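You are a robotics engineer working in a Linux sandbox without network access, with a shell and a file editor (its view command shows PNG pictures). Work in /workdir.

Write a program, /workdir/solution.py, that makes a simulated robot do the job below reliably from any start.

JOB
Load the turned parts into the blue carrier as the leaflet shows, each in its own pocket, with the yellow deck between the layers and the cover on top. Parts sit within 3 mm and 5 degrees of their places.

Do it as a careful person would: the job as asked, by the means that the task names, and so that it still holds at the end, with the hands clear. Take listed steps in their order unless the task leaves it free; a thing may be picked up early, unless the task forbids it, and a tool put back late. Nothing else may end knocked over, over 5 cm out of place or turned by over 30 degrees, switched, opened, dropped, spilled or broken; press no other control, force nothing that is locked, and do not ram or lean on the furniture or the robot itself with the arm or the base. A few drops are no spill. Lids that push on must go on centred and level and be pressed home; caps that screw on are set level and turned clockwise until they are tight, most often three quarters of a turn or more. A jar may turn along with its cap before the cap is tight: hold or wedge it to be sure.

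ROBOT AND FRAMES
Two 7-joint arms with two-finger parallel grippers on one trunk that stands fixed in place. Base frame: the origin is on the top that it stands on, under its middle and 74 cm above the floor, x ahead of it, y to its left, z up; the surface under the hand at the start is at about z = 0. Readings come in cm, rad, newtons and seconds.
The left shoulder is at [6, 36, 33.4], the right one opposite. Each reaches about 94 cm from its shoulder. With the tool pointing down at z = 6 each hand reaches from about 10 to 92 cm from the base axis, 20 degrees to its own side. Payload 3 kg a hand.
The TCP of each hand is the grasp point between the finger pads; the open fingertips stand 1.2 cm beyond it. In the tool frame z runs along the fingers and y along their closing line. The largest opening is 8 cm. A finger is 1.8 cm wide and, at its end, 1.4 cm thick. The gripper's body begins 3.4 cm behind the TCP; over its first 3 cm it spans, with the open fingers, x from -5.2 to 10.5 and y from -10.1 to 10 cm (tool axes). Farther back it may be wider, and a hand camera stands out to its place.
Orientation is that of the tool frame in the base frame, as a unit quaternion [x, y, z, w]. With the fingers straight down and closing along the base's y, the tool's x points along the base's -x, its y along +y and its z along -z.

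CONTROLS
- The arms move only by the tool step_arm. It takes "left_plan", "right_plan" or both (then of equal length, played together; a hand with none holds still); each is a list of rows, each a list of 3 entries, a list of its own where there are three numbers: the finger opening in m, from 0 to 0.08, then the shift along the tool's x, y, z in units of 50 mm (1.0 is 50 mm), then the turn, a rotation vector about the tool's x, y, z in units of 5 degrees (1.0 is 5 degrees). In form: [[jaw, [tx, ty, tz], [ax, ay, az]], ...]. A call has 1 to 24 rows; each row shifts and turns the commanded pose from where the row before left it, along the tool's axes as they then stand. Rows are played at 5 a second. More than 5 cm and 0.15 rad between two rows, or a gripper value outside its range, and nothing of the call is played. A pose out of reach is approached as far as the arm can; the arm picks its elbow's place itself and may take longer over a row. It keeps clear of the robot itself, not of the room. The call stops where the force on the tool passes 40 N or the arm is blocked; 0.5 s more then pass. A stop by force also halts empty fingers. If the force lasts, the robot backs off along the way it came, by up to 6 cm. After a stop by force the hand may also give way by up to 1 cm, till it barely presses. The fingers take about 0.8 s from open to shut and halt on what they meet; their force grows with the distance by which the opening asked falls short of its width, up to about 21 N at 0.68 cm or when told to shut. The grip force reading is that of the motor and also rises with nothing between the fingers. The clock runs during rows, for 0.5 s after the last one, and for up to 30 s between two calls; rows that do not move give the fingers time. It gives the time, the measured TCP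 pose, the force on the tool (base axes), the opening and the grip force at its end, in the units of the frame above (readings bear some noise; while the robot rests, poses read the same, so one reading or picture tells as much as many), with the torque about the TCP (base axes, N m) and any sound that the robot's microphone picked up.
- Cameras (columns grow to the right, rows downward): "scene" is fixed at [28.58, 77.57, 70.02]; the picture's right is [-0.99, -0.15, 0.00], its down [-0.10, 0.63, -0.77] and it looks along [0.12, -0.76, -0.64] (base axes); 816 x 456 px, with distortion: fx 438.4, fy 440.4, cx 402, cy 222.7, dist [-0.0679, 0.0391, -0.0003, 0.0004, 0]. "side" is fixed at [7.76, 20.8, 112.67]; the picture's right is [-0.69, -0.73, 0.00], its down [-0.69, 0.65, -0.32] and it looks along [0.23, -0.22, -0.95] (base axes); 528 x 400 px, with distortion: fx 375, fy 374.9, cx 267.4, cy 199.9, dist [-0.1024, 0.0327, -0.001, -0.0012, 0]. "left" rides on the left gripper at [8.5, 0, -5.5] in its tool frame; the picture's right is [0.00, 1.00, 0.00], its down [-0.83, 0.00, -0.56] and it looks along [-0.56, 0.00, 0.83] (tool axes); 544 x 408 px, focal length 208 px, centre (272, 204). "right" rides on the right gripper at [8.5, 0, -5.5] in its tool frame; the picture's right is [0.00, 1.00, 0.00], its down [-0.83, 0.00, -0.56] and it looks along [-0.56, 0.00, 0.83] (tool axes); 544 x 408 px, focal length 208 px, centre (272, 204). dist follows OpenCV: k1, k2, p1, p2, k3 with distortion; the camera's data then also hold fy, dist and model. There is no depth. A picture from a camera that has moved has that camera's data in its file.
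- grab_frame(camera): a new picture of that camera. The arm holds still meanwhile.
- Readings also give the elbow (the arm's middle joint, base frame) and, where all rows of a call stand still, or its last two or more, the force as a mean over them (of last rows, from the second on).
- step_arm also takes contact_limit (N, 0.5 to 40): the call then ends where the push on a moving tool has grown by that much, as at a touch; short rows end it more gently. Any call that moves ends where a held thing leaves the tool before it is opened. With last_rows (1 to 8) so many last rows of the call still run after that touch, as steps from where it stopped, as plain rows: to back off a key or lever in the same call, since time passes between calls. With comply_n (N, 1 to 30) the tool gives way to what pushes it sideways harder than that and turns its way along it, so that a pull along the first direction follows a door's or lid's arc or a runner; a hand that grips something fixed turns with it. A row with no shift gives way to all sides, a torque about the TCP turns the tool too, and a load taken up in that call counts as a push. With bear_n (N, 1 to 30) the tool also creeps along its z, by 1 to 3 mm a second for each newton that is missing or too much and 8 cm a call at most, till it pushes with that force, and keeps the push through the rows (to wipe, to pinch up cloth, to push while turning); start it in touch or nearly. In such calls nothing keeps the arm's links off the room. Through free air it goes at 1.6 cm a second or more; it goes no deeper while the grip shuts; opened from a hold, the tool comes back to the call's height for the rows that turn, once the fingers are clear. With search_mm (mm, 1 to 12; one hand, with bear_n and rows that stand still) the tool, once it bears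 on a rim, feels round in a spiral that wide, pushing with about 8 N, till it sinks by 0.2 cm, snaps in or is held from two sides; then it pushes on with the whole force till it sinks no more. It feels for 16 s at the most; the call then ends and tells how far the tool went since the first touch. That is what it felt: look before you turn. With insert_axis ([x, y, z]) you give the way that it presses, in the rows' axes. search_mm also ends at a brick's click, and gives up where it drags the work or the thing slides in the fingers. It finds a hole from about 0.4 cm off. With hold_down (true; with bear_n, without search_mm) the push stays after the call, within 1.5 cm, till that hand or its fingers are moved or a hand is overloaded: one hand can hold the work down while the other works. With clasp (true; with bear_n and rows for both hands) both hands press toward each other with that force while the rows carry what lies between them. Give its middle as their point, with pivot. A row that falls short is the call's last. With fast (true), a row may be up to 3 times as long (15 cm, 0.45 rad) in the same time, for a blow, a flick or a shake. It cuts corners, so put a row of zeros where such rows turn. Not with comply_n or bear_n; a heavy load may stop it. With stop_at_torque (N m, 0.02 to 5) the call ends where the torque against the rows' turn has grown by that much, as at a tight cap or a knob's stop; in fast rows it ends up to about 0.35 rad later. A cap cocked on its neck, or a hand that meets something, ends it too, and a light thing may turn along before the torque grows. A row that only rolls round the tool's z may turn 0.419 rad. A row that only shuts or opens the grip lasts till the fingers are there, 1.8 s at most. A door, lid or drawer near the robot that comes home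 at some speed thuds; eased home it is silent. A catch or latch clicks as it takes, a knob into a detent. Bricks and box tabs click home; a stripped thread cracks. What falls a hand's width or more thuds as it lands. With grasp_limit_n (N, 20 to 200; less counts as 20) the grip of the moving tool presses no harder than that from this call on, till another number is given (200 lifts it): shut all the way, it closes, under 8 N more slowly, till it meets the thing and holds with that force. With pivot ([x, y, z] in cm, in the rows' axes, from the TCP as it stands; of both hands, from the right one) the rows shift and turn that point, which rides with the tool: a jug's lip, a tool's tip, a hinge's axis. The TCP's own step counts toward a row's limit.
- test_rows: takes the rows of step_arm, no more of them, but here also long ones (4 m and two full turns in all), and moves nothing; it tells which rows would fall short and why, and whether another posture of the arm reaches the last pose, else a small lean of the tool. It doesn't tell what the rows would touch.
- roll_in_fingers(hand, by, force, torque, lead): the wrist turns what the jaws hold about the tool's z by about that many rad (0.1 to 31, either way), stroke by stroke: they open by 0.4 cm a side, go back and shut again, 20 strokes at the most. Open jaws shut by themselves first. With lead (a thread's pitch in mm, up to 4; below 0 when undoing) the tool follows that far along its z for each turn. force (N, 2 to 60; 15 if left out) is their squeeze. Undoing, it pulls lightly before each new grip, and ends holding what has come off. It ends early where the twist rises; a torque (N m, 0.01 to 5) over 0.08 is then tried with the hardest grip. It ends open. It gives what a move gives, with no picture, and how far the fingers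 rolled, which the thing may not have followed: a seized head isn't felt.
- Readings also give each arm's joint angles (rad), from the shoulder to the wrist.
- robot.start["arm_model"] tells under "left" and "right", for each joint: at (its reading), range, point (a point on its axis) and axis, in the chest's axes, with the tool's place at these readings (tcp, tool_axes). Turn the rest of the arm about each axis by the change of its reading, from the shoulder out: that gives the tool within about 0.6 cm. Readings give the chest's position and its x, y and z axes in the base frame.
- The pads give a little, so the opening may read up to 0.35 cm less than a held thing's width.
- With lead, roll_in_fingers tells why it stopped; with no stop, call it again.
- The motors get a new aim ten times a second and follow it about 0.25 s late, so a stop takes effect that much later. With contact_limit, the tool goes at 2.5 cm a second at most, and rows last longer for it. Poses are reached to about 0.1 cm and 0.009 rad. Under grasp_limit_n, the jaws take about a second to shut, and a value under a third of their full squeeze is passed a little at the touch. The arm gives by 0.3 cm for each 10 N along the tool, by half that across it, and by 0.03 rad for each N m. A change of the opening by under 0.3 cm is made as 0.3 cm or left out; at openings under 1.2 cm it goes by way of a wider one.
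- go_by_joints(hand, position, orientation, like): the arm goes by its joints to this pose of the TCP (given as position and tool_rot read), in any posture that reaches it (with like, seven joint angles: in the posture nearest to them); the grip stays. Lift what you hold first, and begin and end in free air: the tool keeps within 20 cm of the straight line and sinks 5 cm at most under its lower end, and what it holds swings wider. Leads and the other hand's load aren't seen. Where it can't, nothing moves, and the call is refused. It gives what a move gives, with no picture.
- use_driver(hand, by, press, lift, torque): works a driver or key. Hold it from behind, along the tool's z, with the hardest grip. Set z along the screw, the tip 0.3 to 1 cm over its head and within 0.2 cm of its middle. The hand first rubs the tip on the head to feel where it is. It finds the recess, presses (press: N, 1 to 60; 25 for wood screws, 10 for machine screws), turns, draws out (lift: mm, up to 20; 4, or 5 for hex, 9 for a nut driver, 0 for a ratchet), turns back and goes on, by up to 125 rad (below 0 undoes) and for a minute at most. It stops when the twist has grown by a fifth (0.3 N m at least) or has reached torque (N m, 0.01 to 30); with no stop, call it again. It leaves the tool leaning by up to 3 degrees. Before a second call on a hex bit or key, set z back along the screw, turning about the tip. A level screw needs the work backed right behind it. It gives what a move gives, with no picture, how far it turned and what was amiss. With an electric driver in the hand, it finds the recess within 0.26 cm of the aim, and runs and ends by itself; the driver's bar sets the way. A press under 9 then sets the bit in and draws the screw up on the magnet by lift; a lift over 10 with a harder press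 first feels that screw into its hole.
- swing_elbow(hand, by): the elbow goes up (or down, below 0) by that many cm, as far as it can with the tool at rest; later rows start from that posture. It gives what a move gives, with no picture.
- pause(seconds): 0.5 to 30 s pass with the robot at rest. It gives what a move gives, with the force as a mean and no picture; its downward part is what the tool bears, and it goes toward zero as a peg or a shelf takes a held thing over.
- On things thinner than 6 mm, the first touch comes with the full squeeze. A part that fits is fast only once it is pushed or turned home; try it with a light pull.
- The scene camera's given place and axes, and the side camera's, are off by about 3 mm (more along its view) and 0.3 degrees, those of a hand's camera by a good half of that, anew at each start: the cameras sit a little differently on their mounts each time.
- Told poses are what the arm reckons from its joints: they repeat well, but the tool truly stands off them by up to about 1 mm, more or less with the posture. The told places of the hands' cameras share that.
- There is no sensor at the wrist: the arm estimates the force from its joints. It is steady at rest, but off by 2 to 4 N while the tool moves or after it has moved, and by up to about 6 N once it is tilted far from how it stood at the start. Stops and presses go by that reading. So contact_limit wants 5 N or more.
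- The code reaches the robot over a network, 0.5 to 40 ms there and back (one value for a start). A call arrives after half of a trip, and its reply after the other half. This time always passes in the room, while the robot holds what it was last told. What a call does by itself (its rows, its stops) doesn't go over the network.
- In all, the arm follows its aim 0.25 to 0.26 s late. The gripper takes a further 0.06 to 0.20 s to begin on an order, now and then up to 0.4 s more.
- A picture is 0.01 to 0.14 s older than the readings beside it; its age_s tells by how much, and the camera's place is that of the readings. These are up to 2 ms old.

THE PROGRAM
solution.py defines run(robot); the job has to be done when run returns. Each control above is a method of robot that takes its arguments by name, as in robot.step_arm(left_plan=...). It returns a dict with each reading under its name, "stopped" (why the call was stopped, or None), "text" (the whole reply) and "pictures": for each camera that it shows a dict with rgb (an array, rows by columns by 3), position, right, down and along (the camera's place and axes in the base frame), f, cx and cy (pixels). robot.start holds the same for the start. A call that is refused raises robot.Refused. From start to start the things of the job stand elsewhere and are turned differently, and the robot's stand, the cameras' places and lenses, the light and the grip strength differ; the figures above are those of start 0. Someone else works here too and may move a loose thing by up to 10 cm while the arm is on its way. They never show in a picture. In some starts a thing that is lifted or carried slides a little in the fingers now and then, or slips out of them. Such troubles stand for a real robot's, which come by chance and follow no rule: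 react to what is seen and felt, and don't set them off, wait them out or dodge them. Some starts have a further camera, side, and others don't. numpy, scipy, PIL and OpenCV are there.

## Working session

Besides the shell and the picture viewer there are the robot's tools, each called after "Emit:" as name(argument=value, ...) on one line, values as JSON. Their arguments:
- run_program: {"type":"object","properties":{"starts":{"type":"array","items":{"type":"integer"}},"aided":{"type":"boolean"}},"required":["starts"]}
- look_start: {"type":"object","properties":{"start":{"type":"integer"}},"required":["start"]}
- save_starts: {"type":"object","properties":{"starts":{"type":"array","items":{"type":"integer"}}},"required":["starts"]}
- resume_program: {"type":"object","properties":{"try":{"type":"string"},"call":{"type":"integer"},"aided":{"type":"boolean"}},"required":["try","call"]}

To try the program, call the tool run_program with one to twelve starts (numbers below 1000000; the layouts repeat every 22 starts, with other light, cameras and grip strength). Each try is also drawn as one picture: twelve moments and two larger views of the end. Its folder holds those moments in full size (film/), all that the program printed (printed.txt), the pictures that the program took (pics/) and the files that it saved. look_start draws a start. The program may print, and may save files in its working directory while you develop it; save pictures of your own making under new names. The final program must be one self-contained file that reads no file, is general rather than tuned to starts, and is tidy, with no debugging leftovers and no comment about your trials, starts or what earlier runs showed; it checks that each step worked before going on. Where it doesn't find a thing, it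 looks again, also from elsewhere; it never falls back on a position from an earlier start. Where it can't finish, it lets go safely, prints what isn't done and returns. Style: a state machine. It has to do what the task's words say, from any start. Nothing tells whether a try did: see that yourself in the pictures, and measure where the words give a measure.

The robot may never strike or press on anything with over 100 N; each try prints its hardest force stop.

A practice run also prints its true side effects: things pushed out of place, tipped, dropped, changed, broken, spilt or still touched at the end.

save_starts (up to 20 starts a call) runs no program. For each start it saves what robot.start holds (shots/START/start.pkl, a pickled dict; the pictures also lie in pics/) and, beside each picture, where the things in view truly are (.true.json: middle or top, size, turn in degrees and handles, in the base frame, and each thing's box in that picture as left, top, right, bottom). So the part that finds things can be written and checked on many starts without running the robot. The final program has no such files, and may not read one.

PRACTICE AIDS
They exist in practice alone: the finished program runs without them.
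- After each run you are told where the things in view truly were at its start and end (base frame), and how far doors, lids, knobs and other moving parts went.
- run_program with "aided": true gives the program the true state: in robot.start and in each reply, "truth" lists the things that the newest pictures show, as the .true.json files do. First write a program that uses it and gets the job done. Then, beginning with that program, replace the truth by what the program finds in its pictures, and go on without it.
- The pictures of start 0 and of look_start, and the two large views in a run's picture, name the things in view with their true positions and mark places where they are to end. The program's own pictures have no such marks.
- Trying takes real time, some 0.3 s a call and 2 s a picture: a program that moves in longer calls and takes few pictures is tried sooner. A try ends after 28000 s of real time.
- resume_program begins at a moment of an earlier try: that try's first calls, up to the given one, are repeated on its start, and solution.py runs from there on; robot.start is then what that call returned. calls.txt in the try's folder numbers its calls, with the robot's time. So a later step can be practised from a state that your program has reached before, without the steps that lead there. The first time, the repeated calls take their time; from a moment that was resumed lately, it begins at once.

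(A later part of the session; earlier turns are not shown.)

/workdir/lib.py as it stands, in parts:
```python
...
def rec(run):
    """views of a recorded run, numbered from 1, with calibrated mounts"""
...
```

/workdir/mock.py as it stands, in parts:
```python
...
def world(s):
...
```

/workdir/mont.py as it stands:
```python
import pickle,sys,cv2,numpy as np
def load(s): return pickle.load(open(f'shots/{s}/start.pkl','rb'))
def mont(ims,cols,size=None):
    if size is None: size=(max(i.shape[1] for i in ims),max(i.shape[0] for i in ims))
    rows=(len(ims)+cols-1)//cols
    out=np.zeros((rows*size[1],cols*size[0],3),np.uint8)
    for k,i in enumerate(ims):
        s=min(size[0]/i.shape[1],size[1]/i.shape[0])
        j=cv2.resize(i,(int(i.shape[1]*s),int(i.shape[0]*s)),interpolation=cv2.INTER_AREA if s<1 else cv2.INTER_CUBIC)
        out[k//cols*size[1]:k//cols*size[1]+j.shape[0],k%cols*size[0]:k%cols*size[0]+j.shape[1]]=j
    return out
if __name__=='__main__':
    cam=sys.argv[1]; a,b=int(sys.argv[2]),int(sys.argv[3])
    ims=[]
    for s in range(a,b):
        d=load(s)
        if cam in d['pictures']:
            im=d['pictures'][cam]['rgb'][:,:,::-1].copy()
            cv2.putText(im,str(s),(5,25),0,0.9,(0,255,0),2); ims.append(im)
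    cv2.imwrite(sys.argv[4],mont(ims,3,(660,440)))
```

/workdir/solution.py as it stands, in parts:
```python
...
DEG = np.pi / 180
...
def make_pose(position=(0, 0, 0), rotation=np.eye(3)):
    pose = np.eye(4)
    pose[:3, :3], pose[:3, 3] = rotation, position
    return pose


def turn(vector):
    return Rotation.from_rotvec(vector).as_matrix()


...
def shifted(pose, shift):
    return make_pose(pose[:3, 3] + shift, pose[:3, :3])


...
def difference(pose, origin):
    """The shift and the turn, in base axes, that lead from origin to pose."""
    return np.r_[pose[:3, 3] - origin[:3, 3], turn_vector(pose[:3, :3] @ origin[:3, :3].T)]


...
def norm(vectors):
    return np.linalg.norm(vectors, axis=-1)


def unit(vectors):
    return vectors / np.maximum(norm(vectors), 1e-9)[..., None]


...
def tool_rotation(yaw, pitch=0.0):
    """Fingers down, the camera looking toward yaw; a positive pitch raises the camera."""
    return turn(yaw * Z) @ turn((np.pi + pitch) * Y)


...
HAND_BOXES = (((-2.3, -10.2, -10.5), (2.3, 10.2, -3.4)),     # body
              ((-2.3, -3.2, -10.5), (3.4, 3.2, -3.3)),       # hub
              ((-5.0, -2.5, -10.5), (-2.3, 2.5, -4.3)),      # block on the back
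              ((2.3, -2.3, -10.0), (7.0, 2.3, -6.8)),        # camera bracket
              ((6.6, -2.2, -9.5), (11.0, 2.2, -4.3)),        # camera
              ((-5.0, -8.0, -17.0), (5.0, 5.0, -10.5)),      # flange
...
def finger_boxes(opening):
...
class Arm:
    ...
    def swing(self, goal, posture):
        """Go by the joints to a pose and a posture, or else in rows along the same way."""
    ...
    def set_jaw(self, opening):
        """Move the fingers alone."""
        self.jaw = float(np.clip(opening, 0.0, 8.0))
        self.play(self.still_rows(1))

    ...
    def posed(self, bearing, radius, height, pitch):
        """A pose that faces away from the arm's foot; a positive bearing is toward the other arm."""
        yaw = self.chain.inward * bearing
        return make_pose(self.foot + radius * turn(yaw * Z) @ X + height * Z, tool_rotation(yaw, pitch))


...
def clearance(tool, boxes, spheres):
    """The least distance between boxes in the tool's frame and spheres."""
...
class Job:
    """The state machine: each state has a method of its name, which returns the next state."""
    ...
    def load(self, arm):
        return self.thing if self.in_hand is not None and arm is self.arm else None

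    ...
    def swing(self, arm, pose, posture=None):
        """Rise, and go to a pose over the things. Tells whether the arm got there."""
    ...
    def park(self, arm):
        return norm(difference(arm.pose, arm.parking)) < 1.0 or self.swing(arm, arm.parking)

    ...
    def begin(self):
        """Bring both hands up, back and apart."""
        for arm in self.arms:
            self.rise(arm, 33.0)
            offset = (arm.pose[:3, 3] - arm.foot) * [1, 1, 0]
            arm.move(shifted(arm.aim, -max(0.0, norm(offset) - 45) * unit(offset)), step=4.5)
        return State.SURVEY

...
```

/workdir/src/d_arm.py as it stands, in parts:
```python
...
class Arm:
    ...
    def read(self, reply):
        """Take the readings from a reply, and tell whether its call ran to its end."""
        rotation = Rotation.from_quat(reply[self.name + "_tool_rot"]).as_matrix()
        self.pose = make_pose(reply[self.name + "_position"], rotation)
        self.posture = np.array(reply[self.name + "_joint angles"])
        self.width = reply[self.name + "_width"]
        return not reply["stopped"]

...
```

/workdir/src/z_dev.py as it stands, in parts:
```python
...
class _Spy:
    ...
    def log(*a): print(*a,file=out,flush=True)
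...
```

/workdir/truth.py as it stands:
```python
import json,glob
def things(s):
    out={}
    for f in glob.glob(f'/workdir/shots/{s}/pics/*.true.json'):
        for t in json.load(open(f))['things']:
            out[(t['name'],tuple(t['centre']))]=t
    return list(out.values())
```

Emit:
run_program(starts=[100,101,102,103,104,105,106,107], aided=true)

```text
start 100: the program ran to its end; ended at 554 s after 419 calls; force stops 0; side effects: none; picture: runs/011_start100/film.png
truly, at the start (base frame, cm): yellow middle deck middle [50.2, 27.0, 1.8], turned -90.0 degrees; blue carrier cover middle [49.8, -7.9, 1.5], turned -93.0 degrees; large turned spacer middle [14.4, 12.6, 2.5], turned -124.0 degrees; bored bush middle [38.5, 42.9, 1.8], turned 146.0 degrees; large turned spacer middle [30.1, 60.9, 2.5], turned 114.0 degrees; stepped spigot middle [26.6, 41.6, 1.8], turned -120.0 degrees; large turned spacer middle [38.0, 34.4, 2.5], turned 86.0 degrees; bored bush middle [34.5, -18.6, 1.8], turned -74.0 degrees; large turned spacer middle [26.9, -10.1, 2.5], turned 58.0 degrees; bored bush middle [33.5, 49.9, 1.8], turned -19.0 degrees; large turned spacer middle [24.5, -42.1, 2.5], turned 61.0 degrees; stepped spigot middle [19.2, -18.9, 1.8], turned -178.0 degrees; large turned spacer middle [10.3, -14.8, 2.5], turned -169.0 degrees; bored bush middle [12.4, 3.7, 1.8], turned 175.0 degrees; leaflet middle [70.0, 15.2, 13.3], turned -87.0 degrees; blue carrier base middle [31.5, 10.0, 6.1], turned -90.0 degrees
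truly, at the end (base frame, cm): yellow middle deck middle [31.5, 10.0, 8.1], turned -90.0 degrees; blue carrier cover middle [49.8, -7.9, 1.5], turned -93.0 degrees; large turned spacer middle [27.5, 17.3, 3.6], turned -110.0 degrees; bored bush middle [27.5, 2.9, 8.5], turned -4.0 degrees; large turned spacer middle [35.5, 17.3, 3.6], turned 9.0 degrees; stepped spigot middle [26.6, 41.6, 1.8], turned -120.0 degrees; large turned spacer middle [27.5, 10.1, 3.6], turned -78.0 degrees; bored bush middle [35.5, 2.7, 8.5], turned -66.0 degrees; large turned spacer middle [35.5, 9.9, 3.6], turned 81.0 degrees; bored bush middle [33.5, 49.9, 1.8], turned -19.0 degrees; large turned spacer middle [27.6, 2.8, 3.6], turned -134.0 degrees; stepped spigot middle [35.6, 10.0, 8.5], turned -87.0 degrees; large turned spacer middle [35.5, 2.8, 3.6], turned 106.0 degrees; bored bush middle [35.5, 17.1, 8.5], turned -131.0 degrees; blue carrier base middle [31.5, 10.0, 6.1], turned -90.0 degrees; ear defenders middle [66.0, 64.0, 4.1], turned -70.0 degrees
DEV STOP
clock 554 real 385 cpu 38 calls 411 pics 84 surveys 2
{'step_arm': 172, 'go_by_joints': 75, 'pause': 43, 'grab_frame': 45} 10:02:22

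start 101: the program ran to its end; ended at 535 s after 349 calls; force stops 0; side effects: none; picture: runs/011_start101/film.png
truly, at the start (base frame, cm): yellow middle deck middle [50.4, 27.6, 1.8], turned -87.0 degrees; blue carrier cover middle [50.4, -6.7, 1.5], turned -97.0 degrees; large turned spacer middle [17.4, 45.3, 2.5], turned 67.0 degrees; bored bush middle [22.9, 59.8, 1.8], turned 46.0 degrees; large turned spacer middle [30.3, 46.2, 2.5], turned 118.0 degrees; stepped spigot middle [13.6, 12.5, 1.8], turned 90.0 degrees; large turned spacer middle [46.0, 49.2, 2.5], turned 64.0 degrees; bored bush middle [27.1, -9.3, 1.8], turned 162.0 degrees; large turned spacer middle [46.8, -37.4, 2.5], turned 128.0 degrees; bored bush middle [32.1, 36.4, 1.8], turned -129.0 degrees; large turned spacer middle [16.3, -1.3, 2.5], turned -138.0 degrees; stepped spigot middle [19.9, 10.1, 1.8], turned 3.0 degrees; large turned spacer middle [35.4, -30.8, 2.5], turned 122.0 degrees; bored bush middle [23.4, -18.5, 1.8], turned 67.0 degrees; leaflet middle [71.5, 12.5, 13.3], turned -89.0 degrees; blue carrier base middle [31.5, 10.0, 6.1], turned -90.0 degrees
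truly, at the end (base frame, cm): yellow middle deck middle [31.2, 10.2, 8.1], turned -89.0 degrees; blue carrier cover middle [50.4, -6.7, 1.5], turned -97.0 degrees; large turned spacer middle [35.1, 17.4, 3.6], turned 48.0 degrees; bored bush middle [22.9, 59.8, 1.8], turned 46.0 degrees; large turned spacer middle [27.3, 2.9, 3.6], turned -2.0 degrees; stepped spigot middle [27.3, 10.2, 8.5], turned 105.0 degrees; large turned spacer middle [35.2, 10.3, 3.6], turned 51.0 degrees; bored bush middle [27.1, -9.3, 1.8], turned 162.0 degrees; large turned spacer middle [27.2, 10.2, 3.6], turned -126.0 degrees; bored bush middle [27.2, 17.4, 8.5], turned -127.0 degrees; stepped spigot middle [19.9, 10.1, 1.8], turned 3.0 degrees; large turned spacer middle [27.1, 17.3, 3.6], turned -176.0 degrees; bored bush middle [35.4, 3.0, 8.5], turned 52.0 degrees; blue carrier base middle [31.2, 10.2, 6.1], turned -89.0 degrees
DEV STOP
clock 535 real 399 cpu 76 calls 335 pics 62 surveys 1
{'step_arm': 201, 'go_by_joints': 48, 'pause': 32, 'grab_frame': 32} 10:03:06

start 102: the program ran to its end; ended at 581 s after 434 calls; force stops 0; side effects: none; picture: runs/011_start102/film.png
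truly, at the start (base frame, cm): yellow middle deck middle [48.9, 25.6, 1.8], turned -95.0 degrees; blue carrier cover middle [48.3, -5.4, 1.5], turned -89.0 degrees; large turned spacer middle [12.0, 20.8, 2.5], turned 51.0 degrees; bored bush middle [34.8, 35.6, 1.8], turned 150.0 degrees; large turned spacer middle [24.8, 42.2, 2.5], turned 20.0 degrees; stepped spigot middle [14.2, 9.2, 1.8], turned 132.0 degrees; large turned spacer middle [20.6, 57.2, 2.5], turned -166.0 degrees; bored bush middle [18.5, -0.1, 1.8], turned 98.0 degrees; large turned spacer middle [32.8, -22.1, 2.5], turned -9.0 degrees; bored bush middle [45.3, 56.8, 1.8], turned 54.0 degrees; large turned spacer middle [32.8, -14.7, 2.5], turned -81.0 degrees; stepped spigot middle [17.0, -26.5, 1.8], turned -2.0 degrees; large turned spacer middle [15.7, -18.4, 2.5], turned -153.0 degrees; bored bush middle [39.3, -44.2, 1.8], turned 52.0 degrees; leaflet middle [70.3, 2.9, 13.3], turned -89.0 degrees; blue carrier base middle [31.5, 10.0, 6.1], turned -90.0 degrees
truly, at the end (base frame, cm): yellow middle deck middle [31.5, 9.9, 8.1], turned -90.0 degrees; blue carrier cover middle [31.4, 10.1, 12.0], turned 90.0 degrees; large turned spacer middle [12.0, 20.8, 2.5], turned 51.0 degrees; bored bush middle [35.5, 17.2, 8.5], turned 127.0 degrees; large turned spacer middle [27.5, 17.2, 3.6], turned -98.0 degrees; stepped spigot middle [27.5, 9.9, 8.5], turned 177.0 degrees; large turned spacer middle [27.5, 2.7, 3.6], turned 59.0 degrees; bored bush middle [27.5, 2.8, 8.5], turned 112.0 degrees; large turned spacer middle [27.4, 10.0, 3.6], turned -9.0 degrees; bored bush middle [35.5, 2.6, 8.5], turned -6.0 degrees; large turned spacer middle [35.5, 2.7, 3.6], turned -51.0 degrees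; stepped spigot middle [35.5, 9.9, 8.5], turned -54.0 degrees; large turned spacer middle [35.5, 17.1, 3.6], turned 101.0 degrees; bored bush middle [27.5, 17.2, 8.5], turned 104.0 degrees
The carrier is loaded and covered.
clock 581 real 424 cpu 36 calls 433 pics 90 surveys 2
{'step_arm': 200, 'go_by_joints': 81, 'pause': 48, 'grab_frame': 49} 10:03:01

start 103: the program ran to its end; ended at 640 s after 468 calls; force stops 0; side effects: none; picture: runs/011_start103/film.png
truly, at the start (base frame, cm): yellow middle deck middle [50.1, 5.7, 1.8], turned -93.0 degrees; blue carrier cover middle [50.2, -24.7, 1.5], turned -91.0 degrees; large turned spacer middle [37.3, 16.9, 2.5], turned -13.0 degrees; bored bush middle [45.9, 27.7, 1.8], turned 15.0 degrees; large turned spacer middle [15.5, 20.5, 2.5], turned -18.0 degrees; stepped spigot middle [18.1, 10.9, 1.8], turned 121.0 degrees; large turned spacer middle [29.2, 29.3, 2.5], turned -164.0 degrees; bored bush middle [25.2, -57.0, 1.8], turned 56.0 degrees; large turned spacer middle [14.1, -12.7, 2.5], turned 10.0 degrees; bored bush middle [29.4, 16.8, 1.8], turned -124.0 degrees; large turned spacer middle [31.1, -30.3, 2.5], turned 104.0 degrees; stepped spigot middle [19.6, -44.3, 1.8], turned -30.0 degrees; large turned spacer middle [40.7, -47.9, 2.5], turned 167.0 degrees; bored bush middle [10.4, -21.6, 1.8], turned -47.0 degrees; leaflet middle [70.7, -13.2, 13.3], turned -89.0 degrees; ear defenders middle [66.0, 44.0, 4.1], turned -70.0 degrees
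truly, at the end (base frame, cm): yellow middle deck middle [31.5, -10.0, 8.1], turned -90.0 degrees; blue carrier cover middle [31.5, -10.0, 12.0], turned -90.0 degrees; large turned spacer middle [27.5, -10.0, 3.6], turned -50.0 degrees; bored bush middle [27.5, -17.2, 8.5], turned 8.0 degrees; large turned spacer middle [35.5, -2.7, 3.6], turned -42.0 degrees; stepped spigot middle [35.5, -9.9, 8.5], turned 121.0 degrees; large turned spacer middle [27.6, -2.7, 3.6], turned 90.0 degrees; bored bush middle [27.5, -2.8, 8.5], turned -77.0 degrees; large turned spacer middle [27.5, -17.3, 3.6], turned 25.0 degrees; bored bush middle [35.4, -2.7, 8.5], turned -34.0 degrees; large turned spacer middle [35.5, -17.2, 3.6], turned 21.0 degrees; stepped spigot middle [27.5, -9.9, 8.5], turned -151.0 degrees; large turned spacer middle [35.5, -10.0, 3.6], turned -154.0 degrees; bored bush middle [35.4, -17.1, 8.5], turned -97.0 degrees
The carrier is loaded and covered.
clock 640 real 452 cpu 33 calls 466 pics 97 surveys 2
{'step_arm': 218, 'go_by_joints': 87, 'pause': 56, 'grab_frame': 52} 10:03:26

start 104: the program ran to its end; ended at 425 s after 322 calls; force stops 0; side effects: none; picture: runs/011_start104/film.png
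truly, at the start (base frame, cm): yellow middle deck middle [50.1, 8.6, 1.8], turned -91.0 degrees; blue carrier cover middle [49.5, -27.5, 1.5], turned -90.0 degrees; large turned spacer middle [49.1, 38.8, 2.5], turned -36.0 degrees; bored bush middle [10.9, 17.0, 1.8], turned -145.0 degrees; large turned spacer middle [26.7, 27.9, 2.5], turned -98.0 degrees; stepped spigot middle [46.2, 28.3, 1.8], turned -159.0 degrees; large turned spacer middle [31.3, 14.3, 2.5], turned 179.0 degrees; bored bush middle [10.7, -53.0, 1.8], turned 66.0 degrees; large turned spacer middle [51.0, -51.9, 2.5], turned 141.0 degrees; bored bush middle [12.6, 4.9, 1.8], turned -179.0 degrees; large turned spacer middle [34.5, -30.7, 2.5], turned 95.0 degrees; stepped spigot middle [22.9, -38.5, 1.8], turned -111.0 degrees; large turned spacer middle [41.2, -49.5, 2.5], turned -108.0 degrees; bored bush middle [28.9, -60.3, 1.8], turned 97.0 degrees; leaflet middle [69.4, -7.2, 13.3], turned -88.0 degrees; blue carrier base middle [31.5, -10.0, 6.1], turned -90.0 degrees
truly, at the end (base frame, cm): yellow middle deck middle [47.3, 9.5, 1.8], turned -91.0 degrees; blue carrier cover middle [49.5, -27.5, 1.5], turned -90.0 degrees; large turned spacer middle [27.5, -10.0, 3.6], turned -134.0 degrees; bored bush middle [10.9, 17.0, 1.8], turned -145.0 degrees; large turned spacer middle [27.5, -2.8, 3.6], turned 179.0 degrees; stepped spigot middle [46.2, 28.3, 1.8], turned -159.0 degrees; large turned spacer middle [27.5, -17.2, 3.6], turned 171.0 degrees; bored bush middle [10.7, -53.0, 1.8], turned 66.0 degrees; large turned spacer middle [35.5, -2.8, 3.6], turned -152.0 degrees; bored bush middle [12.6, 4.9, 1.8], turned -179.0 degrees; large turned spacer middle [35.6, -10.1,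 3.6], turned 163.0 degrees; stepped spigot middle [22.9, -38.5, 1.8], turned -111.0 degrees; large turned spacer middle [35.4, -17.2, 3.6], turned 29.0 degrees; bored bush middle [28.9, -60.3, 1.8], turned 97.0 degrees
DEV STOP
clock 425 real 267 cpu 32 calls 321 pics 75 surveys 5
{'step_arm': 82, 'go_by_joints': 71, 'pause': 33, 'grab_frame': 42} 10:00:56

start 105: the program ran to its end; ended at 268 s after 196 calls; force stops 0; side effects: none; picture: runs/011_start105/film.png
truly, at the start (base frame, cm): yellow middle deck middle [48.8, -3.1, 1.8], turned -90.0 degrees; blue carrier cover middle [49.4, -36.3, 1.5], turned -86.0 degrees; large turned spacer middle [24.1, 11.2, 2.5], turned -133.0 degrees; bored bush middle [15.9, 19.4, 1.8], turned -63.0 degrees; large turned spacer middle [20.7, -0.3, 2.5], turned -131.0 degrees; stepped spigot middle [20.7, -7.1, 1.8], turned 98.0 degrees; large turned spacer middle [44.3, 29.4, 2.5], turned 98.0 degrees; bored bush middle [22.0, -56.2, 1.8], turned 22.0 degrees; large turned spacer middle [41.5, -62.4, 2.5], turned 113.0 degrees; bored bush middle [30.0, 0.5, 1.8], turned 46.0 degrees; large turned spacer middle [28.3, -63.7, 2.5], turned 178.0 degrees; stepped spigot middle [14.3, -45.1, 1.8], turned 90.0 degrees; large turned spacer middle [29.0, -44.7, 2.5], turned 126.0 degrees; bored bush middle [14.6, -50.8, 1.8], turned -105.0 degrees; leaflet middle [69.0, -19.2, 13.3], turned -91.0 degrees; ear defenders middle [66.0, 34.0, 4.1], turned -70.0 degrees
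truly, at the end (base frame, cm): yellow middle deck middle [48.8, -3.1, 1.8], turned -90.0 degrees; blue carrier cover middle [49.4, -36.3, 1.5], turned -86.0 degrees; large turned spacer middle [35.5, -27.2, 3.6], turned -43.0 degrees; bored bush middle [15.9, 19.4, 1.8], turned -63.0 degrees; large turned spacer middle [27.4, -20.0, 3.6], turned 154.0 degrees; stepped spigot middle [20.7, -7.1, 1.8], turned 98.0 degrees; large turned spacer middle [35.5, -20.0, 3.6], turned 89.0 degrees; bored bush middle [22.0, -56.2, 1.8], turned 22.0 degrees; large turned spacer middle [35.5, -12.9, 3.6], turned -165.0 degrees; bored bush middle [30.0, 0.5, 1.8], turned 46.0 degrees; large turned spacer middle [27.5, -12.9, 3.6], turned -63.0 degrees; stepped spigot middle [14.3, -45.1, 1.8], turned 90.0 degrees; large turned spacer middle [29.0, -44.7, 2.5], turned 126.0 degrees; bored bush middle [14.6, -50.8, 1.8], turned -105.0 degrees; blue carrier base middle [31.5, -20.0, 6.1], turned -90.0 degrees
DEV STOP
clock 268 real 187 cpu 34 calls 184 pics 33 surveys 1
{'step_arm': 74, 'go_by_joints': 30, 'pause': 17, 'grab_frame': 20} 09:59:03

start 106: the program ran to its end; ended at 542 s after 404 calls; force stops 0; side effects: none; picture: runs/011_start106/film.png
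truly, at the start (base frame, cm): yellow middle deck middle [49.7, 43.2, 1.8], turned -90.0 degrees; blue carrier cover middle [48.2, 4.4, 1.5], turned -91.0 degrees; large turned spacer middle [22.2, 40.6, 2.5], turned -157.0 degrees; bored bush middle [33.1, 68.1, 1.8], turned 1.0 degrees; large turned spacer middle [26.2, 50.6, 2.5], turned 113.0 degrees; stepped spigot middle [20.4, 66.1, 1.8], turned -31.0 degrees; large turned spacer middle [36.2, 45.7, 2.5], turned -105.0 degrees; bored bush middle [12.2, -19.5, 1.8], turned -62.0 degrees; large turned spacer middle [27.1, -0.9, 2.5], turned 175.0 degrees; bored bush middle [35.6, 60.5, 1.8], turned 17.0 degrees; large turned spacer middle [14.5, 2.8, 2.5], turned 3.0 degrees; stepped spigot middle [31.3, -25.5, 1.8], turned 54.0 degrees; large turned spacer middle [46.1, -17.4, 2.5], turned -146.0 degrees; bored bush middle [15.5, -11.4, 1.8], turned -153.0 degrees; leaflet middle [69.8, 20.4, 13.3], turned -93.0 degrees; blue carrier base middle [31.5, 20.0, 6.1], turned -90.0 degrees
truly, at the end (base frame, cm): yellow middle deck middle [31.5, 20.0, 8.1], turned -90.0 degrees; blue carrier cover middle [48.2, 4.4, 1.5], turned -91.0 degrees; large turned spacer middle [27.5, 27.2, 3.6], turned 81.0 degrees; bored bush middle [30.7, 68.2, 1.8], turned -3.0 degrees; large turned spacer middle [27.5, 12.8, 3.6], turned 158.0 degrees; stepped spigot middle [20.4, 66.1, 1.8], turned -31.0 degrees; large turned spacer middle [35.5, 12.9, 3.6], turned 143.0 degrees; bored bush middle [12.2, -19.5, 1.8], turned -62.0 degrees; large turned spacer middle [35.5, 27.1, 3.6], turned -27.0 degrees; bored bush middle [35.6, 60.5, 1.8], turned 17.0 degrees; large turned spacer middle [27.5, 20.1, 3.6], turned 9.0 degrees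; stepped spigot middle [31.3, -25.5, 1.8], turned 54.0 degrees; large turned spacer middle [35.5, 19.9, 3.6], turned 138.0 degrees; bored bush middle [15.5, -11.4, 1.8], turned -153.0 degrees
DEV STOP
clock 542 real 344 cpu 36 calls 403 pics 88 surveys 5
{'step_arm': 127, 'go_by_joints': 85, 'pause': 44, 'grab_frame': 46} 10:02:06

start 107: the program ran to its end; ended at 616 s after 451 calls; force stops 0; side effects: none; picture: runs/011_start107/film.png
truly, at the start (base frame, cm): yellow middle deck middle [49.8, 6.1, 1.8], turned -94.0 degrees; blue carrier cover middle [49.4, -29.0, 1.5], turned -93.0 degrees; large turned spacer middle [9.9, 1.4, 2.5], turned 23.0 degrees; bored bush middle [48.1, 27.1, 1.8], turned -170.0 degrees; large turned spacer middle [20.5, 32.6, 2.5], turned 65.0 degrees; stepped spigot middle [29.9, 28.0, 1.8], turned 149.0 degrees; large turned spacer middle [34.1, 12.8, 2.5], turned 22.0 degrees; bored bush middle [10.2, -50.5, 1.8], turned -154.0 degrees; large turned spacer middle [34.3, -38.7, 2.5], turned -115.0 degrees; bored bush middle [22.6, 18.8, 1.8], turned -136.0 degrees; large turned spacer middle [18.0, -10.3, 2.5], turned -118.0 degrees; stepped spigot middle [14.1, -25.5, 1.8], turned -104.0 degrees; large turned spacer middle [40.7, -48.0, 2.5], turned -7.0 degrees; bored bush middle [36.7, -29.7, 1.8], turned -157.0 degrees; leaflet middle [70.4, -6.9, 13.3], turned -94.0 degrees; ear defenders middle [66.0, 44.0, 4.1], turned -70.0 degrees
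truly, at the end (base frame, cm): yellow middle deck middle [31.5, -10.1, 8.1], turned -90.0 degrees; blue carrier cover middle [49.4, -29.0, 1.5], turned -93.0 degrees; bored bush middle [27.5, -17.3, 8.5], turned 41.0 degrees; large turned spacer middle [35.5, -17.1, 3.6], turned -41.0 degrees; stepped spigot middle [35.4, -10.1, 8.5], turned 59.0 degrees; large turned spacer middle [27.5, -17.3, 3.6], turned -23.0 degrees; bored bush middle [10.2, -50.5, 1.8], turned -154.0 degrees; large turned spacer middle [35.5, -10.0, 3.6], turned 11.0 degrees; bored bush middle [35.5, -2.8, 8.5], turned -158.0 degrees; large turned spacer middle [27.5, -9.9, 3.6], turned 145.0 degrees; stepped spigot middle [14.1, -25.5, 1.8], turned -104.0 degrees; large turned spacer middle [27.6, -2.8, 3.6], turned 16.0 degrees; bored bush middle [35.4, -17.3, 8.5], turned -97.0 degrees; blue carrier base middle [31.5, -10.0, 6.1], turned -90.0 degrees
DEV STOP
clock 616 real 433 cpu 51 calls 449 pics 92 surveys 2
{'step_arm': 200, 'go_by_joints': 73, 'pause': 49, 'grab_frame': 51} 10:03:41
```

```bash
cd /workdir && cat > an.py <<'E'
import sys,re,glob
NORMAL={('BEGIN','SURVEY'),('SURVEY','CHOOSE'),('CHOOSE','APPROACH'),('APPROACH','GRASP'),('GRASP','CARRY'),('CARRY','INSERT'),('INSERT','RELEASE'),('RELEASE','CHOOSE'),('CHOOSE','CHECK'),('CHECK','CHOOSE'),('SET_DOWN','CHOOSE'),('CHOOSE','FINISH'),('CARRY','ALIGN'),('ALIGN','INSERT')}
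N=int(sys.argv[2]) if len(sys.argv)>2 else 3; K=int(sys.argv[3]) if len(sys.argv)>3 else 3
def sq(l): return re.sub(r' +',' ',l).replace('[ ','[').replace(' ]',']').replace('true-err','te').strip()
for f in sorted(glob.glob(f'/workdir/runs/{sys.argv[1]}*/log.txt')):
    B=[]
    for l in open(f):
        if re.match('[A-Z_]+ t=',l): B.append([l.split()[0],sq(l),[]])
        else: B[-1][2].append(sq(l))
    txt=open(f).read()
    print('==',f.split('/')[3],'inserts',txt.count('INSERT'),'searches',txt.count('bear:'),'setdowns',txt.count('SET_DOWN'),'bad',txt.count('BAD'),'things',[b[2][-1].split()[0] for b in B if b[0]=='SURVEY' and b[2]]); n=0
    for a,b in zip(B,B[1:]):
        if (a[0],b[0]) not in NORMAL and not (b[0]=='SET_DOWN' and not a[2]):
            n+=1
            if n<=N: print(' ',a[1],'->',b[0],'|',' | '.join(x[:125] for x in [x for x in a[2] if 'as much as was asked' not in x][-K:]))
    if 'Traceback' in txt: print(txt[txt.index('Traceback'):][-500:])
E
python an.py 011 2
```

```text
== 011_start100 inserts 11 searches 0 setdowns 1 bad 5 things ['14', '14']
  CHECK t=196 call 139 -> SURVEY | fit#29 carrier 1 131 1.00 d [0.04 -0.11 -0.01] [-0.01 -0.02 0.04] te [-0.05 -0.07 -0.04] tilt 0 | fit#29 spacer 1 44 0.92 d [-0.01 -0.02 0.] [-0. -0. 0.] te [-0.05 -0.08 -0.04] tilt 0 | fit#29 spacer 1 23 0.48 BAD d [0.18 0.45 0.] [-0. 0. -0.] te [-7.86 0.37 -0.02] tilt 0
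  GRASP t=521 call 375 -> CHOOSE | 
== 011_start101 inserts 10 searches 3 setdowns 1 bad 0 things ['15']
  APPROACH t=467 call 310 -> CHOOSE | REFUSED go_by_joints it found no way there; nothing moved | swing right [16.89 15.11 25.98] False miss [4.08 -0.44 -10.78] [1.81 7.86 8.15] w 3.75 F [-0.2, 0.7, 2.6]
  APPROACH t=474 call 312 -> CHOOSE | REFUSED go_by_joints it found no way there; nothing moved | swing right [14.97 13.4 26.01] False miss [5.27 0.95 -7.45] [4.91 12.19 8.33] w 3.75 F [0.0, 0.5, 2.2]
== 011_start102 inserts 13 searches 3 setdowns 1 bad 6 things ['15', '15']
  GRASP t=52 call 40 -> CHOOSE | feel left [15.7 -18.5 3.8] True miss [-0.01 0.02 -0.] [0.09 -0.08 0.04] w 6.6 F [-0.8, -1.0, 0.2] | fit#10 spacer 2 49 0.51 BAD d [-0. 0. 0.] [-0. 0.01 0.03] te [6.4 -3. 0.] tilt 0 | fit#10 spacer 2 49 0.51 BAD d [0. -0.01 -0.02] [0. 0.01 0.04] te [6.4 -3.01 -0.02] tilt 0
  APPROACH t=59 call 45 -> SURVEY | fit#11 spacer 1 0 0.00 BAD d [-0.02 -0.01 0.] [0. -0. -0.] te [6.38 -3.01 0.] tilt 0 | fit#11 spacer 1 0 0.00 BAD d [-0.02 -0.01 0.] [0. -0. -0.] te [6.37 -3.01 0.] tilt 0
== 011_start103 inserts 17 searches 1 setdowns 1 bad 8 things ['15', '15']
  INSERT t=132 call 100 -> LOST | stop step_arm ['contact_limit'] stopped in row 6 (right hand): the held thing left the tool; the commanded pose is now the me | feel right [35.49 -10. 7.24] False miss [-0.02 -0.07 0.08] [-0.07 -0.14 0.] w 3.81 F [2.1, 0.4, 1.8]
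  LOST t=139 call 103 -> SURVEY | 
== 011_start104 inserts 6 searches 1 setdowns 0 bad 5 things ['15', '15', '2', '2', '15']
  CHECK t=209 call 159 -> SURVEY | fit#34 spacer 1 45 0.94 d [0.06 0.04 0.] [-0. -0. -0.] te [0.02 0.01 -0.03] tilt 0 | fit#34 spacer 1 45 0.94 d [0.03 0.07 0.] [0. 0. -0.] te [0.01 0.03 -0.03] tilt 0 | fit#34 spacer 1 14 0.29 BAD d [0.23 -0.27 0.] [0. 0. -0.] te [0.2 6.91 -0.03] tilt 0
  GRASP t=302 call 224 -> CHOOSE | feel right [50.18 8.5 2.99] True miss [0. 0.04 0.02] [-0.06 0.05 -0.05] w 7.78 F [0.3, 0.7, 0.2] | fit#50 deck 2 213 0.62 BAD d [0.01 0. -0.02] [-0.03 0.1 -0.01] te [2.89 -1. 0.01] tilt 0 | fit#50 deck 2 214 0.62 BAD d [0.01 0. -0.04] [-0.02 0.13 -0.01] te [2.9 -1. -0.01] tilt 0
== 011_start105 inserts 5 searches 0 setdowns 0 bad 0 things ['15']
  APPROACH t=211 call 156 -> CHOOSE | REFUSED go_by_joints it found no way there; nothing moved | swing left [29.07 -44.68 19.] False miss [1.31 0.93 0.71] [0.23 0.24 1.51] w 6.56 F [-1.9, 0.7, -0.9]
  APPROACH t=231 call 162 -> CHOOSE | REFUSED go_by_joints it found no way there; nothing moved | swing left [29.07 -44.68 19.] False miss [1.3 0.93 0.71] [0.23 0.24 1.51] w 6.56 F [-2.0, 0.8, -1.1]
== 011_start106 inserts 7 searches 1 setdowns 1 bad 4 things ['15', '15', '15', '15', '15']
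  GRASP t=118 call 88 -> CHOOSE | feel left [14.58 2.65 3.8] True miss [0.02 -0.02 0.01] [-0.24 -0.21 -0.07] w 6.59 F [-0.8, -0.1, 2.3] | fit#20 spacer 2 49 0.51 BAD d [-0. -0. -0.] [-0.01 0.01 -0.01] te [2.68 8.45 -0.01] tilt 0 | fit#20 spacer 2 49 0.51 BAD d [-0. -0. -0.] [-0.01 0.01 -0.01] te [2.68 8.45 -0.01] tilt 0
  APPROACH t=125 call 93 -> SURVEY | fit#21 spacer 1 0 0.00 BAD d [0. 0. 0.] [0. 0. 0.] te [2.68 8.45 -0.] tilt 0 | fit#21 spacer 1 0 0.00 BAD d [0. 0. 0.] [0. 0. 0.] te [2.68 8.45 -0.] tilt 0
== 011_start107 inserts 14 searches 0 setdowns 2 bad 10 things ['15', '15']
  INSERT t=165 call 121 -> CARRY | fit#27 spacer 1 24 0.75 d [0.11 0.01 0.02] [0.28 -0.01 0.04] te [0.28 0.18 -0.14] tilt 0 | fit#27 carrier 1 31 0.53 BAD d [-0.08 -0.16 0.] [-0.05 -0.06 0.17] te [0.03 -0.01 -0.1] tilt 0 | fit#27 carrier 1 30 0.51 BAD d [-0.06 -0.15 0.] [-0.04 -0.06 0.08] te [0.05 -0.01 -0.1] tilt 0
  INSERT t=175 call 128 -> CARRY | fit#29 spacer 1 28 0.85 d [0.05 -0.05 -0.03] [0.16 0.04 0.02] te [0.18 0.13 -0.15] tilt 0 | fit#29 carrier 1 29 0.51 BAD d [-0.06 -0.05 0.04] [-0.02 -0.06 0.12] te [0.07 0.1 -0.07] tilt 0 | fit#29 carrier 1 29 0.51 BAD d [-0.06 -0.05 0.04] [-0.02 -0.06 0.12] te [0.07 0.09 -0.07] tilt 0
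```

```bash
cd /workdir && grep -A2 SURVEY runs/011_start100/log.txt | grep cover | sed 's/spacer/S/g; s/spigot/G/g; s/bush/B/g'; python an.py 011_start100 5 1 | tail -3;  grep "  >" runs/011_start100/log.txt | tail -1; echo; grep -A2 SURVEY runs/011_start102/log.txt | grep cover | sed 's/spacer/S/g; s/spigot/G/g; s/bush/B/g';  python an.py 011_start102 9 2 | tail -n +4; grep -A8 CHECK runs/011_start102/log.txt | head -8 | cut -c1-120;  grep -A2 SURVEY runs/011_start104/log.txt | grep "^ *2 "; grep "  >" runs/011_start101/log.txt | tail -1;  grep "  >" runs/011_start105/log.txt | tail -1; python an.py 011_start107 7 2 | tail -3; grep "  >" runs/011_start107/log.txt | tail -1
```

```text
   14 cover(49.8,-7.8) deck(50.1,27.0) carrier(31.4,10.0) S*(27.5,2.7) S*(27.4,9.9) S(10.2,-14.7) S(30.2,60.9) G(19.1,-18.8) S(26.8,-10.1) S(14.3,12.5) G(26.8,41.6) B(38.6,42.7) B(34.5,-18.5) B(33.7,49.9)
   14 cover(49.9,-7.9) deck(50.4,26.9) carrier(31.5,9.9) S*(35.5,2.7) S*(35.5,9.9) S*(35.4,17.1) S*(27.4,17.1) S(38.1,34.3) G(19.1,-18.9) G(26.7,41.5) S(24.5,-42.2) B(34.4,-18.5) B(12.3,3.7) B(38.5,42.7)
  GRASP t=526 call 380 -> CHOOSE | 
  GRASP t=530 call 385 -> CHOOSE | 
  GRASP t=535 call 390 -> CHOOSE | 
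  > right spigot [26.6  41.54  3.8 ] yaw -23 pitch 20 cost 7.1 [1.44 1.71] [1.23 1.07 0.01 0.79 0.35 1.28 1.53] cpu 1.3

   15 cover(48.3,-5.4) deck(48.9,25.5) carrier(31.5,9.9) S*(27.5,2.7) S*(27.5,9.9) S(11.9,20.7) S(15.7,-18.4) S(20.5,57.2) S(32.8,-22.1) G(16.9,-26.5) G(14.2,9.1) B(39.2,-44.2) B(45.3,56.7) B(34.7,35.6) B(18.4,-0.1)
   15 cover(48.2,-5.2) deck(48.8,25.5) carrier(31.5,10.0) S*(35.5,10.0) S(20.6,57.2) S(9.3,-15.5) S(32.8,-14.7) S(24.7,42.2) S(32.8,-22.1) G(14.2,9.1) G(16.9,-26.5) B(39.2,-44.2) B(34.7,35.6) B(18.5,-0.2) B(45.2,56.8)
CHECK t=295 call 219
   fit#47 carrier 1 130 1.00  d [-0.04  0.08 -0.  ] [-0.01 -0.   -0.03] true-err [-0.02 -0.06 -0.05] tilt 0
   fit#47 spacer 1 47 0.98  d [-0.01 -0.06  0.  ] [-0.  0.  0.] true-err [-0.04 -0.03 -0.06] tilt 0
   fit#47 spacer 1 46 0.96  d [ 0.05 -0.09  0.  ] [-0. -0.  0.] true-err [ 0.02 -0.05 -0.04] tilt 0
   fit#47 spacer 1 47 0.98  d [-0.12 -0.35 -0.  ] [ 0.  0. -0.] true-err [-0.14  6.89 -0.06] tilt 0
   fit#47 spacer 1 46 0.96  d [-0.02  0.03  0.  ] [-0.  0.  0.] true-err [ 0.06 -0.04 -0.04] tilt 0
   fit#47 spacer 1 46 0.96  d [-0.05 -0.01  0.  ] [-0. -0.  0.] true-err [-0.07  0.03 -0.06] tilt 0
   fit#47 spacer 1 46 0.96  d [ 0.01 -0.01  0.  ] [ 0. -0. -0.] true-err [-0.01 -0.07 -0.04] tilt 0
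   2 cover(49.5,-27.5) deck(47.4,9.5)
   2 cover(49.5,-27.5) deck(47.4,9.5)
  > right spigot [20.06 10.14  3.74] yaw 7 pitch -12 cost 3.6 [ 1.26 10.22] [ 1.31  0.01 -0.    2.49 -0.35  0.59  1.46] cpu 3.9
  > left spacer [ 29.07 -44.68   3.94] yaw -120 pitch -20 cost 8.4 [ 0.91 16.9 ] [ 1.24  1.06  0.01  0.84  0.29  1.02 -0.98] cpu 1.8
  GRASP t=566 call 405 -> CHOOSE | 
  GRASP t=573 call 411 -> CHOOSE | 
  GRASP t=580 call 417 -> CHOOSE | 
  > left spigot [ 14.1  -25.37   3.77] yaw -112 pitch -20 cost 3.8 [1.15 4.23] [ 1.37  0.3   0.07  2.16  0.4   0.41 -0.88] cpu 1.5
```

```bash
cd /workdir && cat > calls.py <<'E'
from lib import *
V,arms,calls=rec(sys.argv[1]); h=sys.argv[4]; calls=[c for c in calls]
n=0
for name,k,c in calls:
    if not isinstance(c,str): n+=1
    if int(sys.argv[2])<=n<=int(sys.argv[3]) and name not in('grab_frame','pause'):
        if isinstance(c,str): print('  refused',np.round(k['position'],1),np.round(k['like'],2)); continue
        t=[l for l in c['text'].split('\n') if not l.startswith(('left_','right_','clock','chest'))]
        print(n,name[:4],c.get('clock'),np.round(c[h+'_position'],2),np.round(c[h+'_joint angles'],2) if len(sys.argv)>5 else c[h+'_contact_force'],c[h+'_width'],' '.join(t)[:200])
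E
python calls.py 011_start101 306 314 right q; python calls.py 011_start107 406 409 left q
```

```text
306 step 464.2 [27.19 17.3   9.3 ] [-0.01  1.31  1.36  2.02 -1.42  1.27  1.14] 4.86 right joints allow a turn about the tool's z of: [0.873, -4.712]
307 step 465.3 [27.19 17.21 12.33] [-0.04  1.29  1.42  2.03 -1.38  1.31  1.13] 4.86 right joints allow a turn about the tool's z of: [0.873, -4.712]
308 step 466.4 [27.22 17.19 18.99] [-0.06  1.24  1.55  2.02 -1.28  1.4   1.11] 4.86 right joints allow a turn about the tool's z of: [1.396, -4.712]
311 step 472.4 [27.19 17.21 18.95] [-0.06  1.24  1.55  2.02 -1.28  1.4   1.11] 3.75 right joints allow a turn about the tool's z of: [1.396, -4.712]
  refused [16.9 15.1 26. ] [ 0.69  0.3   0.81  1.94 -0.4   1.4   0.93]
312 step 474.0 [20.97 14.67 15.2 ] [ 0.17  1.16  1.44  1.96 -1.16  1.64  1.14] 3.75 right hand out of reach, approached as far as the arm can: row 5 (row 5: the arm would meet the other arm; short by 2.0 cm and 0.105 rad) right joints allow a turn about the tool's z of: [1.222, -4.71
313 step 478.8 [20.97 14.67 15.2 ] [ 0.17  1.16  1.44  1.96 -1.16  1.64  1.14] 3.75 right joints allow a turn about the tool's z of: [1.222, -4.712]
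314 step 479.7 [21.01 14.64 19.02] [ 0.15  1.14  1.51  1.94 -1.11  1.7   1.13] 3.75 right joints allow a turn about the tool's z of: [1.222, -4.712]
  refused [15.  13.4 26. ] [ 0.77  0.29  0.78  1.94 -0.44  1.51  1.  ]
406 step 567.7 [ 14.11 -25.37   9.37] [ 1.3   0.52  0.16  2.14  0.48  0.21 -0.99] 3.81 left hand out of reach, approached as far as the arm can: row 4 (row 4: the arm would meet the robot's body; short by 1.4 cm and 0.0 rad) left joints allow a turn about the tool's z of: [0.873, -0.349
407 step 569.0 [ 14.08 -25.3   18.98] [ 1.37  0.3   0.06  2.16  0.41  0.4  -0.89] 3.81 left joints allow a turn about the tool's z of: [0.175, -0.873]
408 step 571.2 [ 14.07 -25.33  18.99] [ 1.37  0.3   0.06  2.16  0.41  0.4  -0.9 ] 3.81 left joints allow a turn about the tool's z of: [0.175, -0.873]
409 go_b 571.9 [ 14.13 -25.35  19.01] [ 1.38  0.3   0.06  2.16  0.4   0.41 -0.88] 3.81 
```

```bash
cd /workdir && sed -i "s/if not l.startswith(('left_','right_','clock','chest'))\]/if not l.startswith(('left_','right_','clock','chest')) and 'joints allow' not in l]/" calls.py; python calls.py 011_start101 284 303 right q | cut -c1-200;  python calls.py 011_start101 311 312 left q | cut -c1-100; grep "  >" runs/011_start101/log.txt | awk '!s[$0]++' | grep -v spigot | tail -2
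```

```text
284 step 429.2 [27.25 10.16 18.91] [ 1.1   0.1   0.04  2.36 -0.    0.69  1.13] 2.79 
287 step 432.6 [27.24 10.17 18.88] [ 1.1   0.1   0.04  2.36 -0.    0.69  1.13] 5.79 
  refused [32.1 36.4 19. ] [ 1.22  0.88  0.    1.09 -0.    1.17  0.44]
288 step 437.9 [32.08 36.45 18.88] [ 0.67  1.22  1.16  1.03 -1.05  1.43  0.8 ] 5.79 
291 step 440.9 [32.06 36.43  7.99] [ 0.62  1.51  1.35  1.03 -1.4   1.41  0.85] 5.79 
292 step 443.5 [32.11 36.29  2.83] [ 0.67  1.51  1.18  0.99 -1.3   1.28  0.83] 5.79 
295 step 445.7 [32.1  36.29  2.81] [ 0.67  1.51  1.18  0.99 -1.3   1.28  0.83] 3.96 
296 step 446.8 [32.14 36.3   4.81] [ 0.66  1.47  1.19  1.01 -1.28  1.3   0.83] 3.96 
297 step 448.7 [32.1  36.27 19.02] [ 0.62  1.33  1.36  1.03 -1.26  1.52  0.84] 3.96 
  refused [15.6 28.8 33. ] [ 0.92  0.52  0.7   1.45 -0.41  1.45  0.09]
298 step 449.6 [31.19 36.31 19.53] [ 0.63  1.32  1.36  1.04 -1.25  1.53  0.81] 3.96 right hand out of reach, approached as far as the arm can: row 1 (row 1: the arm would meet the other arm; short by 
301 step 459.5 [27.09 17.26 11.87] [-0.02  1.29  1.42  2.03 -1.38  1.32  1.13] 3.96 
311 step 472.4 [23.78 74.03 33.02] [-1.11 -0.22 -0.03  2.28 -0.01  1.34  0.  ] 4.83 
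  refused [16.9 15.1 26. ] [ 0.69  0.3   0.81  1.94 -0.4   1.4   0.93]
312 step 474.0 [23.77 74.03 33.02] [-1.11 -0.22 -0.03  2.28 -0.01  1.34  0.  ] 4.83 right hand out o
  > right bush [32.13 36.44  2.8 ] yaw 45 pitch -0 cost 2.8 [ 2.55 18.7 ] [ 1.22  0.88  0.    1.09 -0.    1.17  0.44] cpu 1.2
  > right bush [27.16 17.26  9.63] yaw -269 pitch 0 cost 0.5 [ 2.04 14.86] [ 1.19  0.26 -0.    2.12 -0.    0.76 -0.39] cpu 0.2
```

```bash
cd /workdir && cat src/[a-y]_*.py > solution.py && cat >> solution.py <<'E'
np.set_printoptions(precision=2,suppress=True,linewidth=200)
import re,pickle
def run(robot):
    job=Job(robot); job.begin(); L,R=job.arms; res=[]
    job.park(L)
    def probe(A,foot,b,z,yawoff,pit,r0,tag):
        d=turn(b*DEG*Z)@X; rot=tool_rotation((b+yawoff)*DEG,pit*DEG)
        P=[make_pose(foot+r*d+z*Z,rot) for r in r0-np.arange(22)*.75]
        ch=difference(P[0],A.aim); ax=A.aim[:3,:3]
        rows=[[A.jaw/100,(ch[:3]@ax/5).tolist(),(ch[3:]@ax/(5*DEG)).tolist()]]+[r for a,c in zip(P,P[1:]) for r in A.rows(a,c,3)]
        try: t=robot.test_rows(**{A.name+'_plan':rows})['text']
        except robot.Refused as e: t='REF '+str(e)
        res.append((tag,b,z,yawoff,pit,P,t,A.jaw))
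    R.set_jaw(4.0)
    for b in (-90,-45,0,45,90):
        job.swing(R,R.posed(min(b,70)*DEG,36,25,40*DEG))
        for z,yo,pit in ((3.5,0,55),(3.5,0,45),(8,0,55),(13,0,55),(19,0,55),(3.5,30,55)): probe(R,R.foot,b,z,yo,pit,22,'own')
    job.swing(R,make_pose((25,5,22),tool_rotation(80*DEG)))
    for b in (-90,-55,-30):
        for z,yo,pit in ((3.5,180,0),(3.5,180,-20),(9,180,-20),(19,180,-20),(19,180,0),(3.5,120,-20)): probe(R,L.foot,b,z,yo,pit,24,'far')
    for b in (-45,0,45):
        for z,yo,pit in ((3.5,180,0),(19,180,0),(3.5,90,0),(19,90,0)): probe(R,np.zeros(3),b,z,yo,pit,21,'stand')
    pickle.dump(res,open('probe.pkl','wb'))
E
cat > t_probe.py <<'E'
from mock import *
import re
job=world(8); W=job.world; L,R=job.arms
for tag,b,z,yo,pit,P,t,jaw in pickle.load(open('runs/012_start8/probe.pkl','rb')):
    m=re.search(r'\(row (\d+): ([^;]*); short by ([\d.]+)',t)
    if not m: print(tag,b,z,yo,pit,t[:25],end=' | '); continue
    i=int(m[1])-1; foot={'own':R.foot,'far':L.foot,'stand':0*X}[tag]; T=shifted(P[i],min(float(m[3]),.75)*unit(P[0]-P[1])[:3,3]*0); B=[*HAND_BOXES,*finger_boxes(jaw)]
    print(tag,b,z,yo,pit,'r%.1f'%norm((T[:3,3]-foot)[:2]),m[2][-9:],m[3],'g%.1f/%.1f'%(clearance(T,B,W.fixed),min(9,clearance(T,B,L.parked_links))),end=' | ')
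E
```

```text
(no output)
```

Emit:
run_program(starts=[8], aided=true)

```text
start 8: the program ran to its end; ended at 28 s after 74 calls; force stops 0; side effects: none; picture: runs/012_start8/film.png
truly, at the start (base frame, cm): yellow middle deck middle [43.5, 0.4, 1.8], turned -90.0 degrees; blue carrier cover middle [43.3, -32.3, 1.5], turned -94.0 degrees; large turned spacer middle [10.8, 4.0, 2.5], turned -88.0 degrees; bored bush middle [2.5, 17.7, 1.8], turned 83.0 degrees; large turned spacer middle [31.3, 29.0, 2.5], turned 70.0 degrees; stepped spigot middle [17.9, 9.9, 1.8], turned -125.0 degrees; large turned spacer middle [3.1, 10.5, 2.5], turned 81.0 degrees; bored bush middle [21.8, -32.9, 1.8], turned -87.0 degrees; large turned spacer middle [17.1, -47.5, 2.5], turned 156.0 degrees; bored bush middle [40.9, 27.3, 1.8], turned 104.0 degrees; large turned spacer middle [24.2, -58.4, 2.5], turned -32.0 degrees; stepped spigot middle [27.7, -47.8, 1.8], turned 62.0 degrees; large turned spacer middle [9.3, -57.9, 2.5], turned 3.0 degrees; bored bush middle [42.9, -53.7, 1.8], turned 53.0 degrees; leaflet middle [63.8, -19.2, 13.3], turned -89.0 degrees; ear defenders middle [61.0, 39.0, 4.1], turned -70.0 degrees
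truly, at the end (base frame, cm): yellow middle deck middle [43.5, 0.4, 1.8], turned -90.0 degrees; blue carrier cover middle [43.3, -32.3, 1.5], turned -94.0 degrees; large turned spacer middle [10.8, 4.0, 2.5], turned -88.0 degrees; bored bush middle [2.5, 17.7, 1.8], turned 83.0 degrees; large turned spacer middle [31.3, 29.0, 2.5], turned 70.0 degrees; stepped spigot middle [17.9, 9.9, 1.8], turned -125.0 degrees; large turned spacer middle [3.1, 10.5, 2.5], turned 81.0 degrees; bored bush middle [21.8, -32.9, 1.8], turned -87.0 degrees; large turned spacer middle [17.1, -47.5, 2.5], turned 156.0 degrees; bored bush middle [40.9, 27.3, 1.8], turned 104.0 degrees; large turned spacer middle [24.2, -58.4, 2.5], turned -32.0 degrees; stepped spigot middle [27.7, -47.8, 1.8], turned 62.0 degrees; large turned spacer middle [9.3, -57.9, 2.5], turned 3.0 degrees; bored bush middle [42.9, -53.7, 1.8], turned 53.0 degrees; blue carrier base middle [26.5, -15.0, 6.1], turned -90.0 degrees
```

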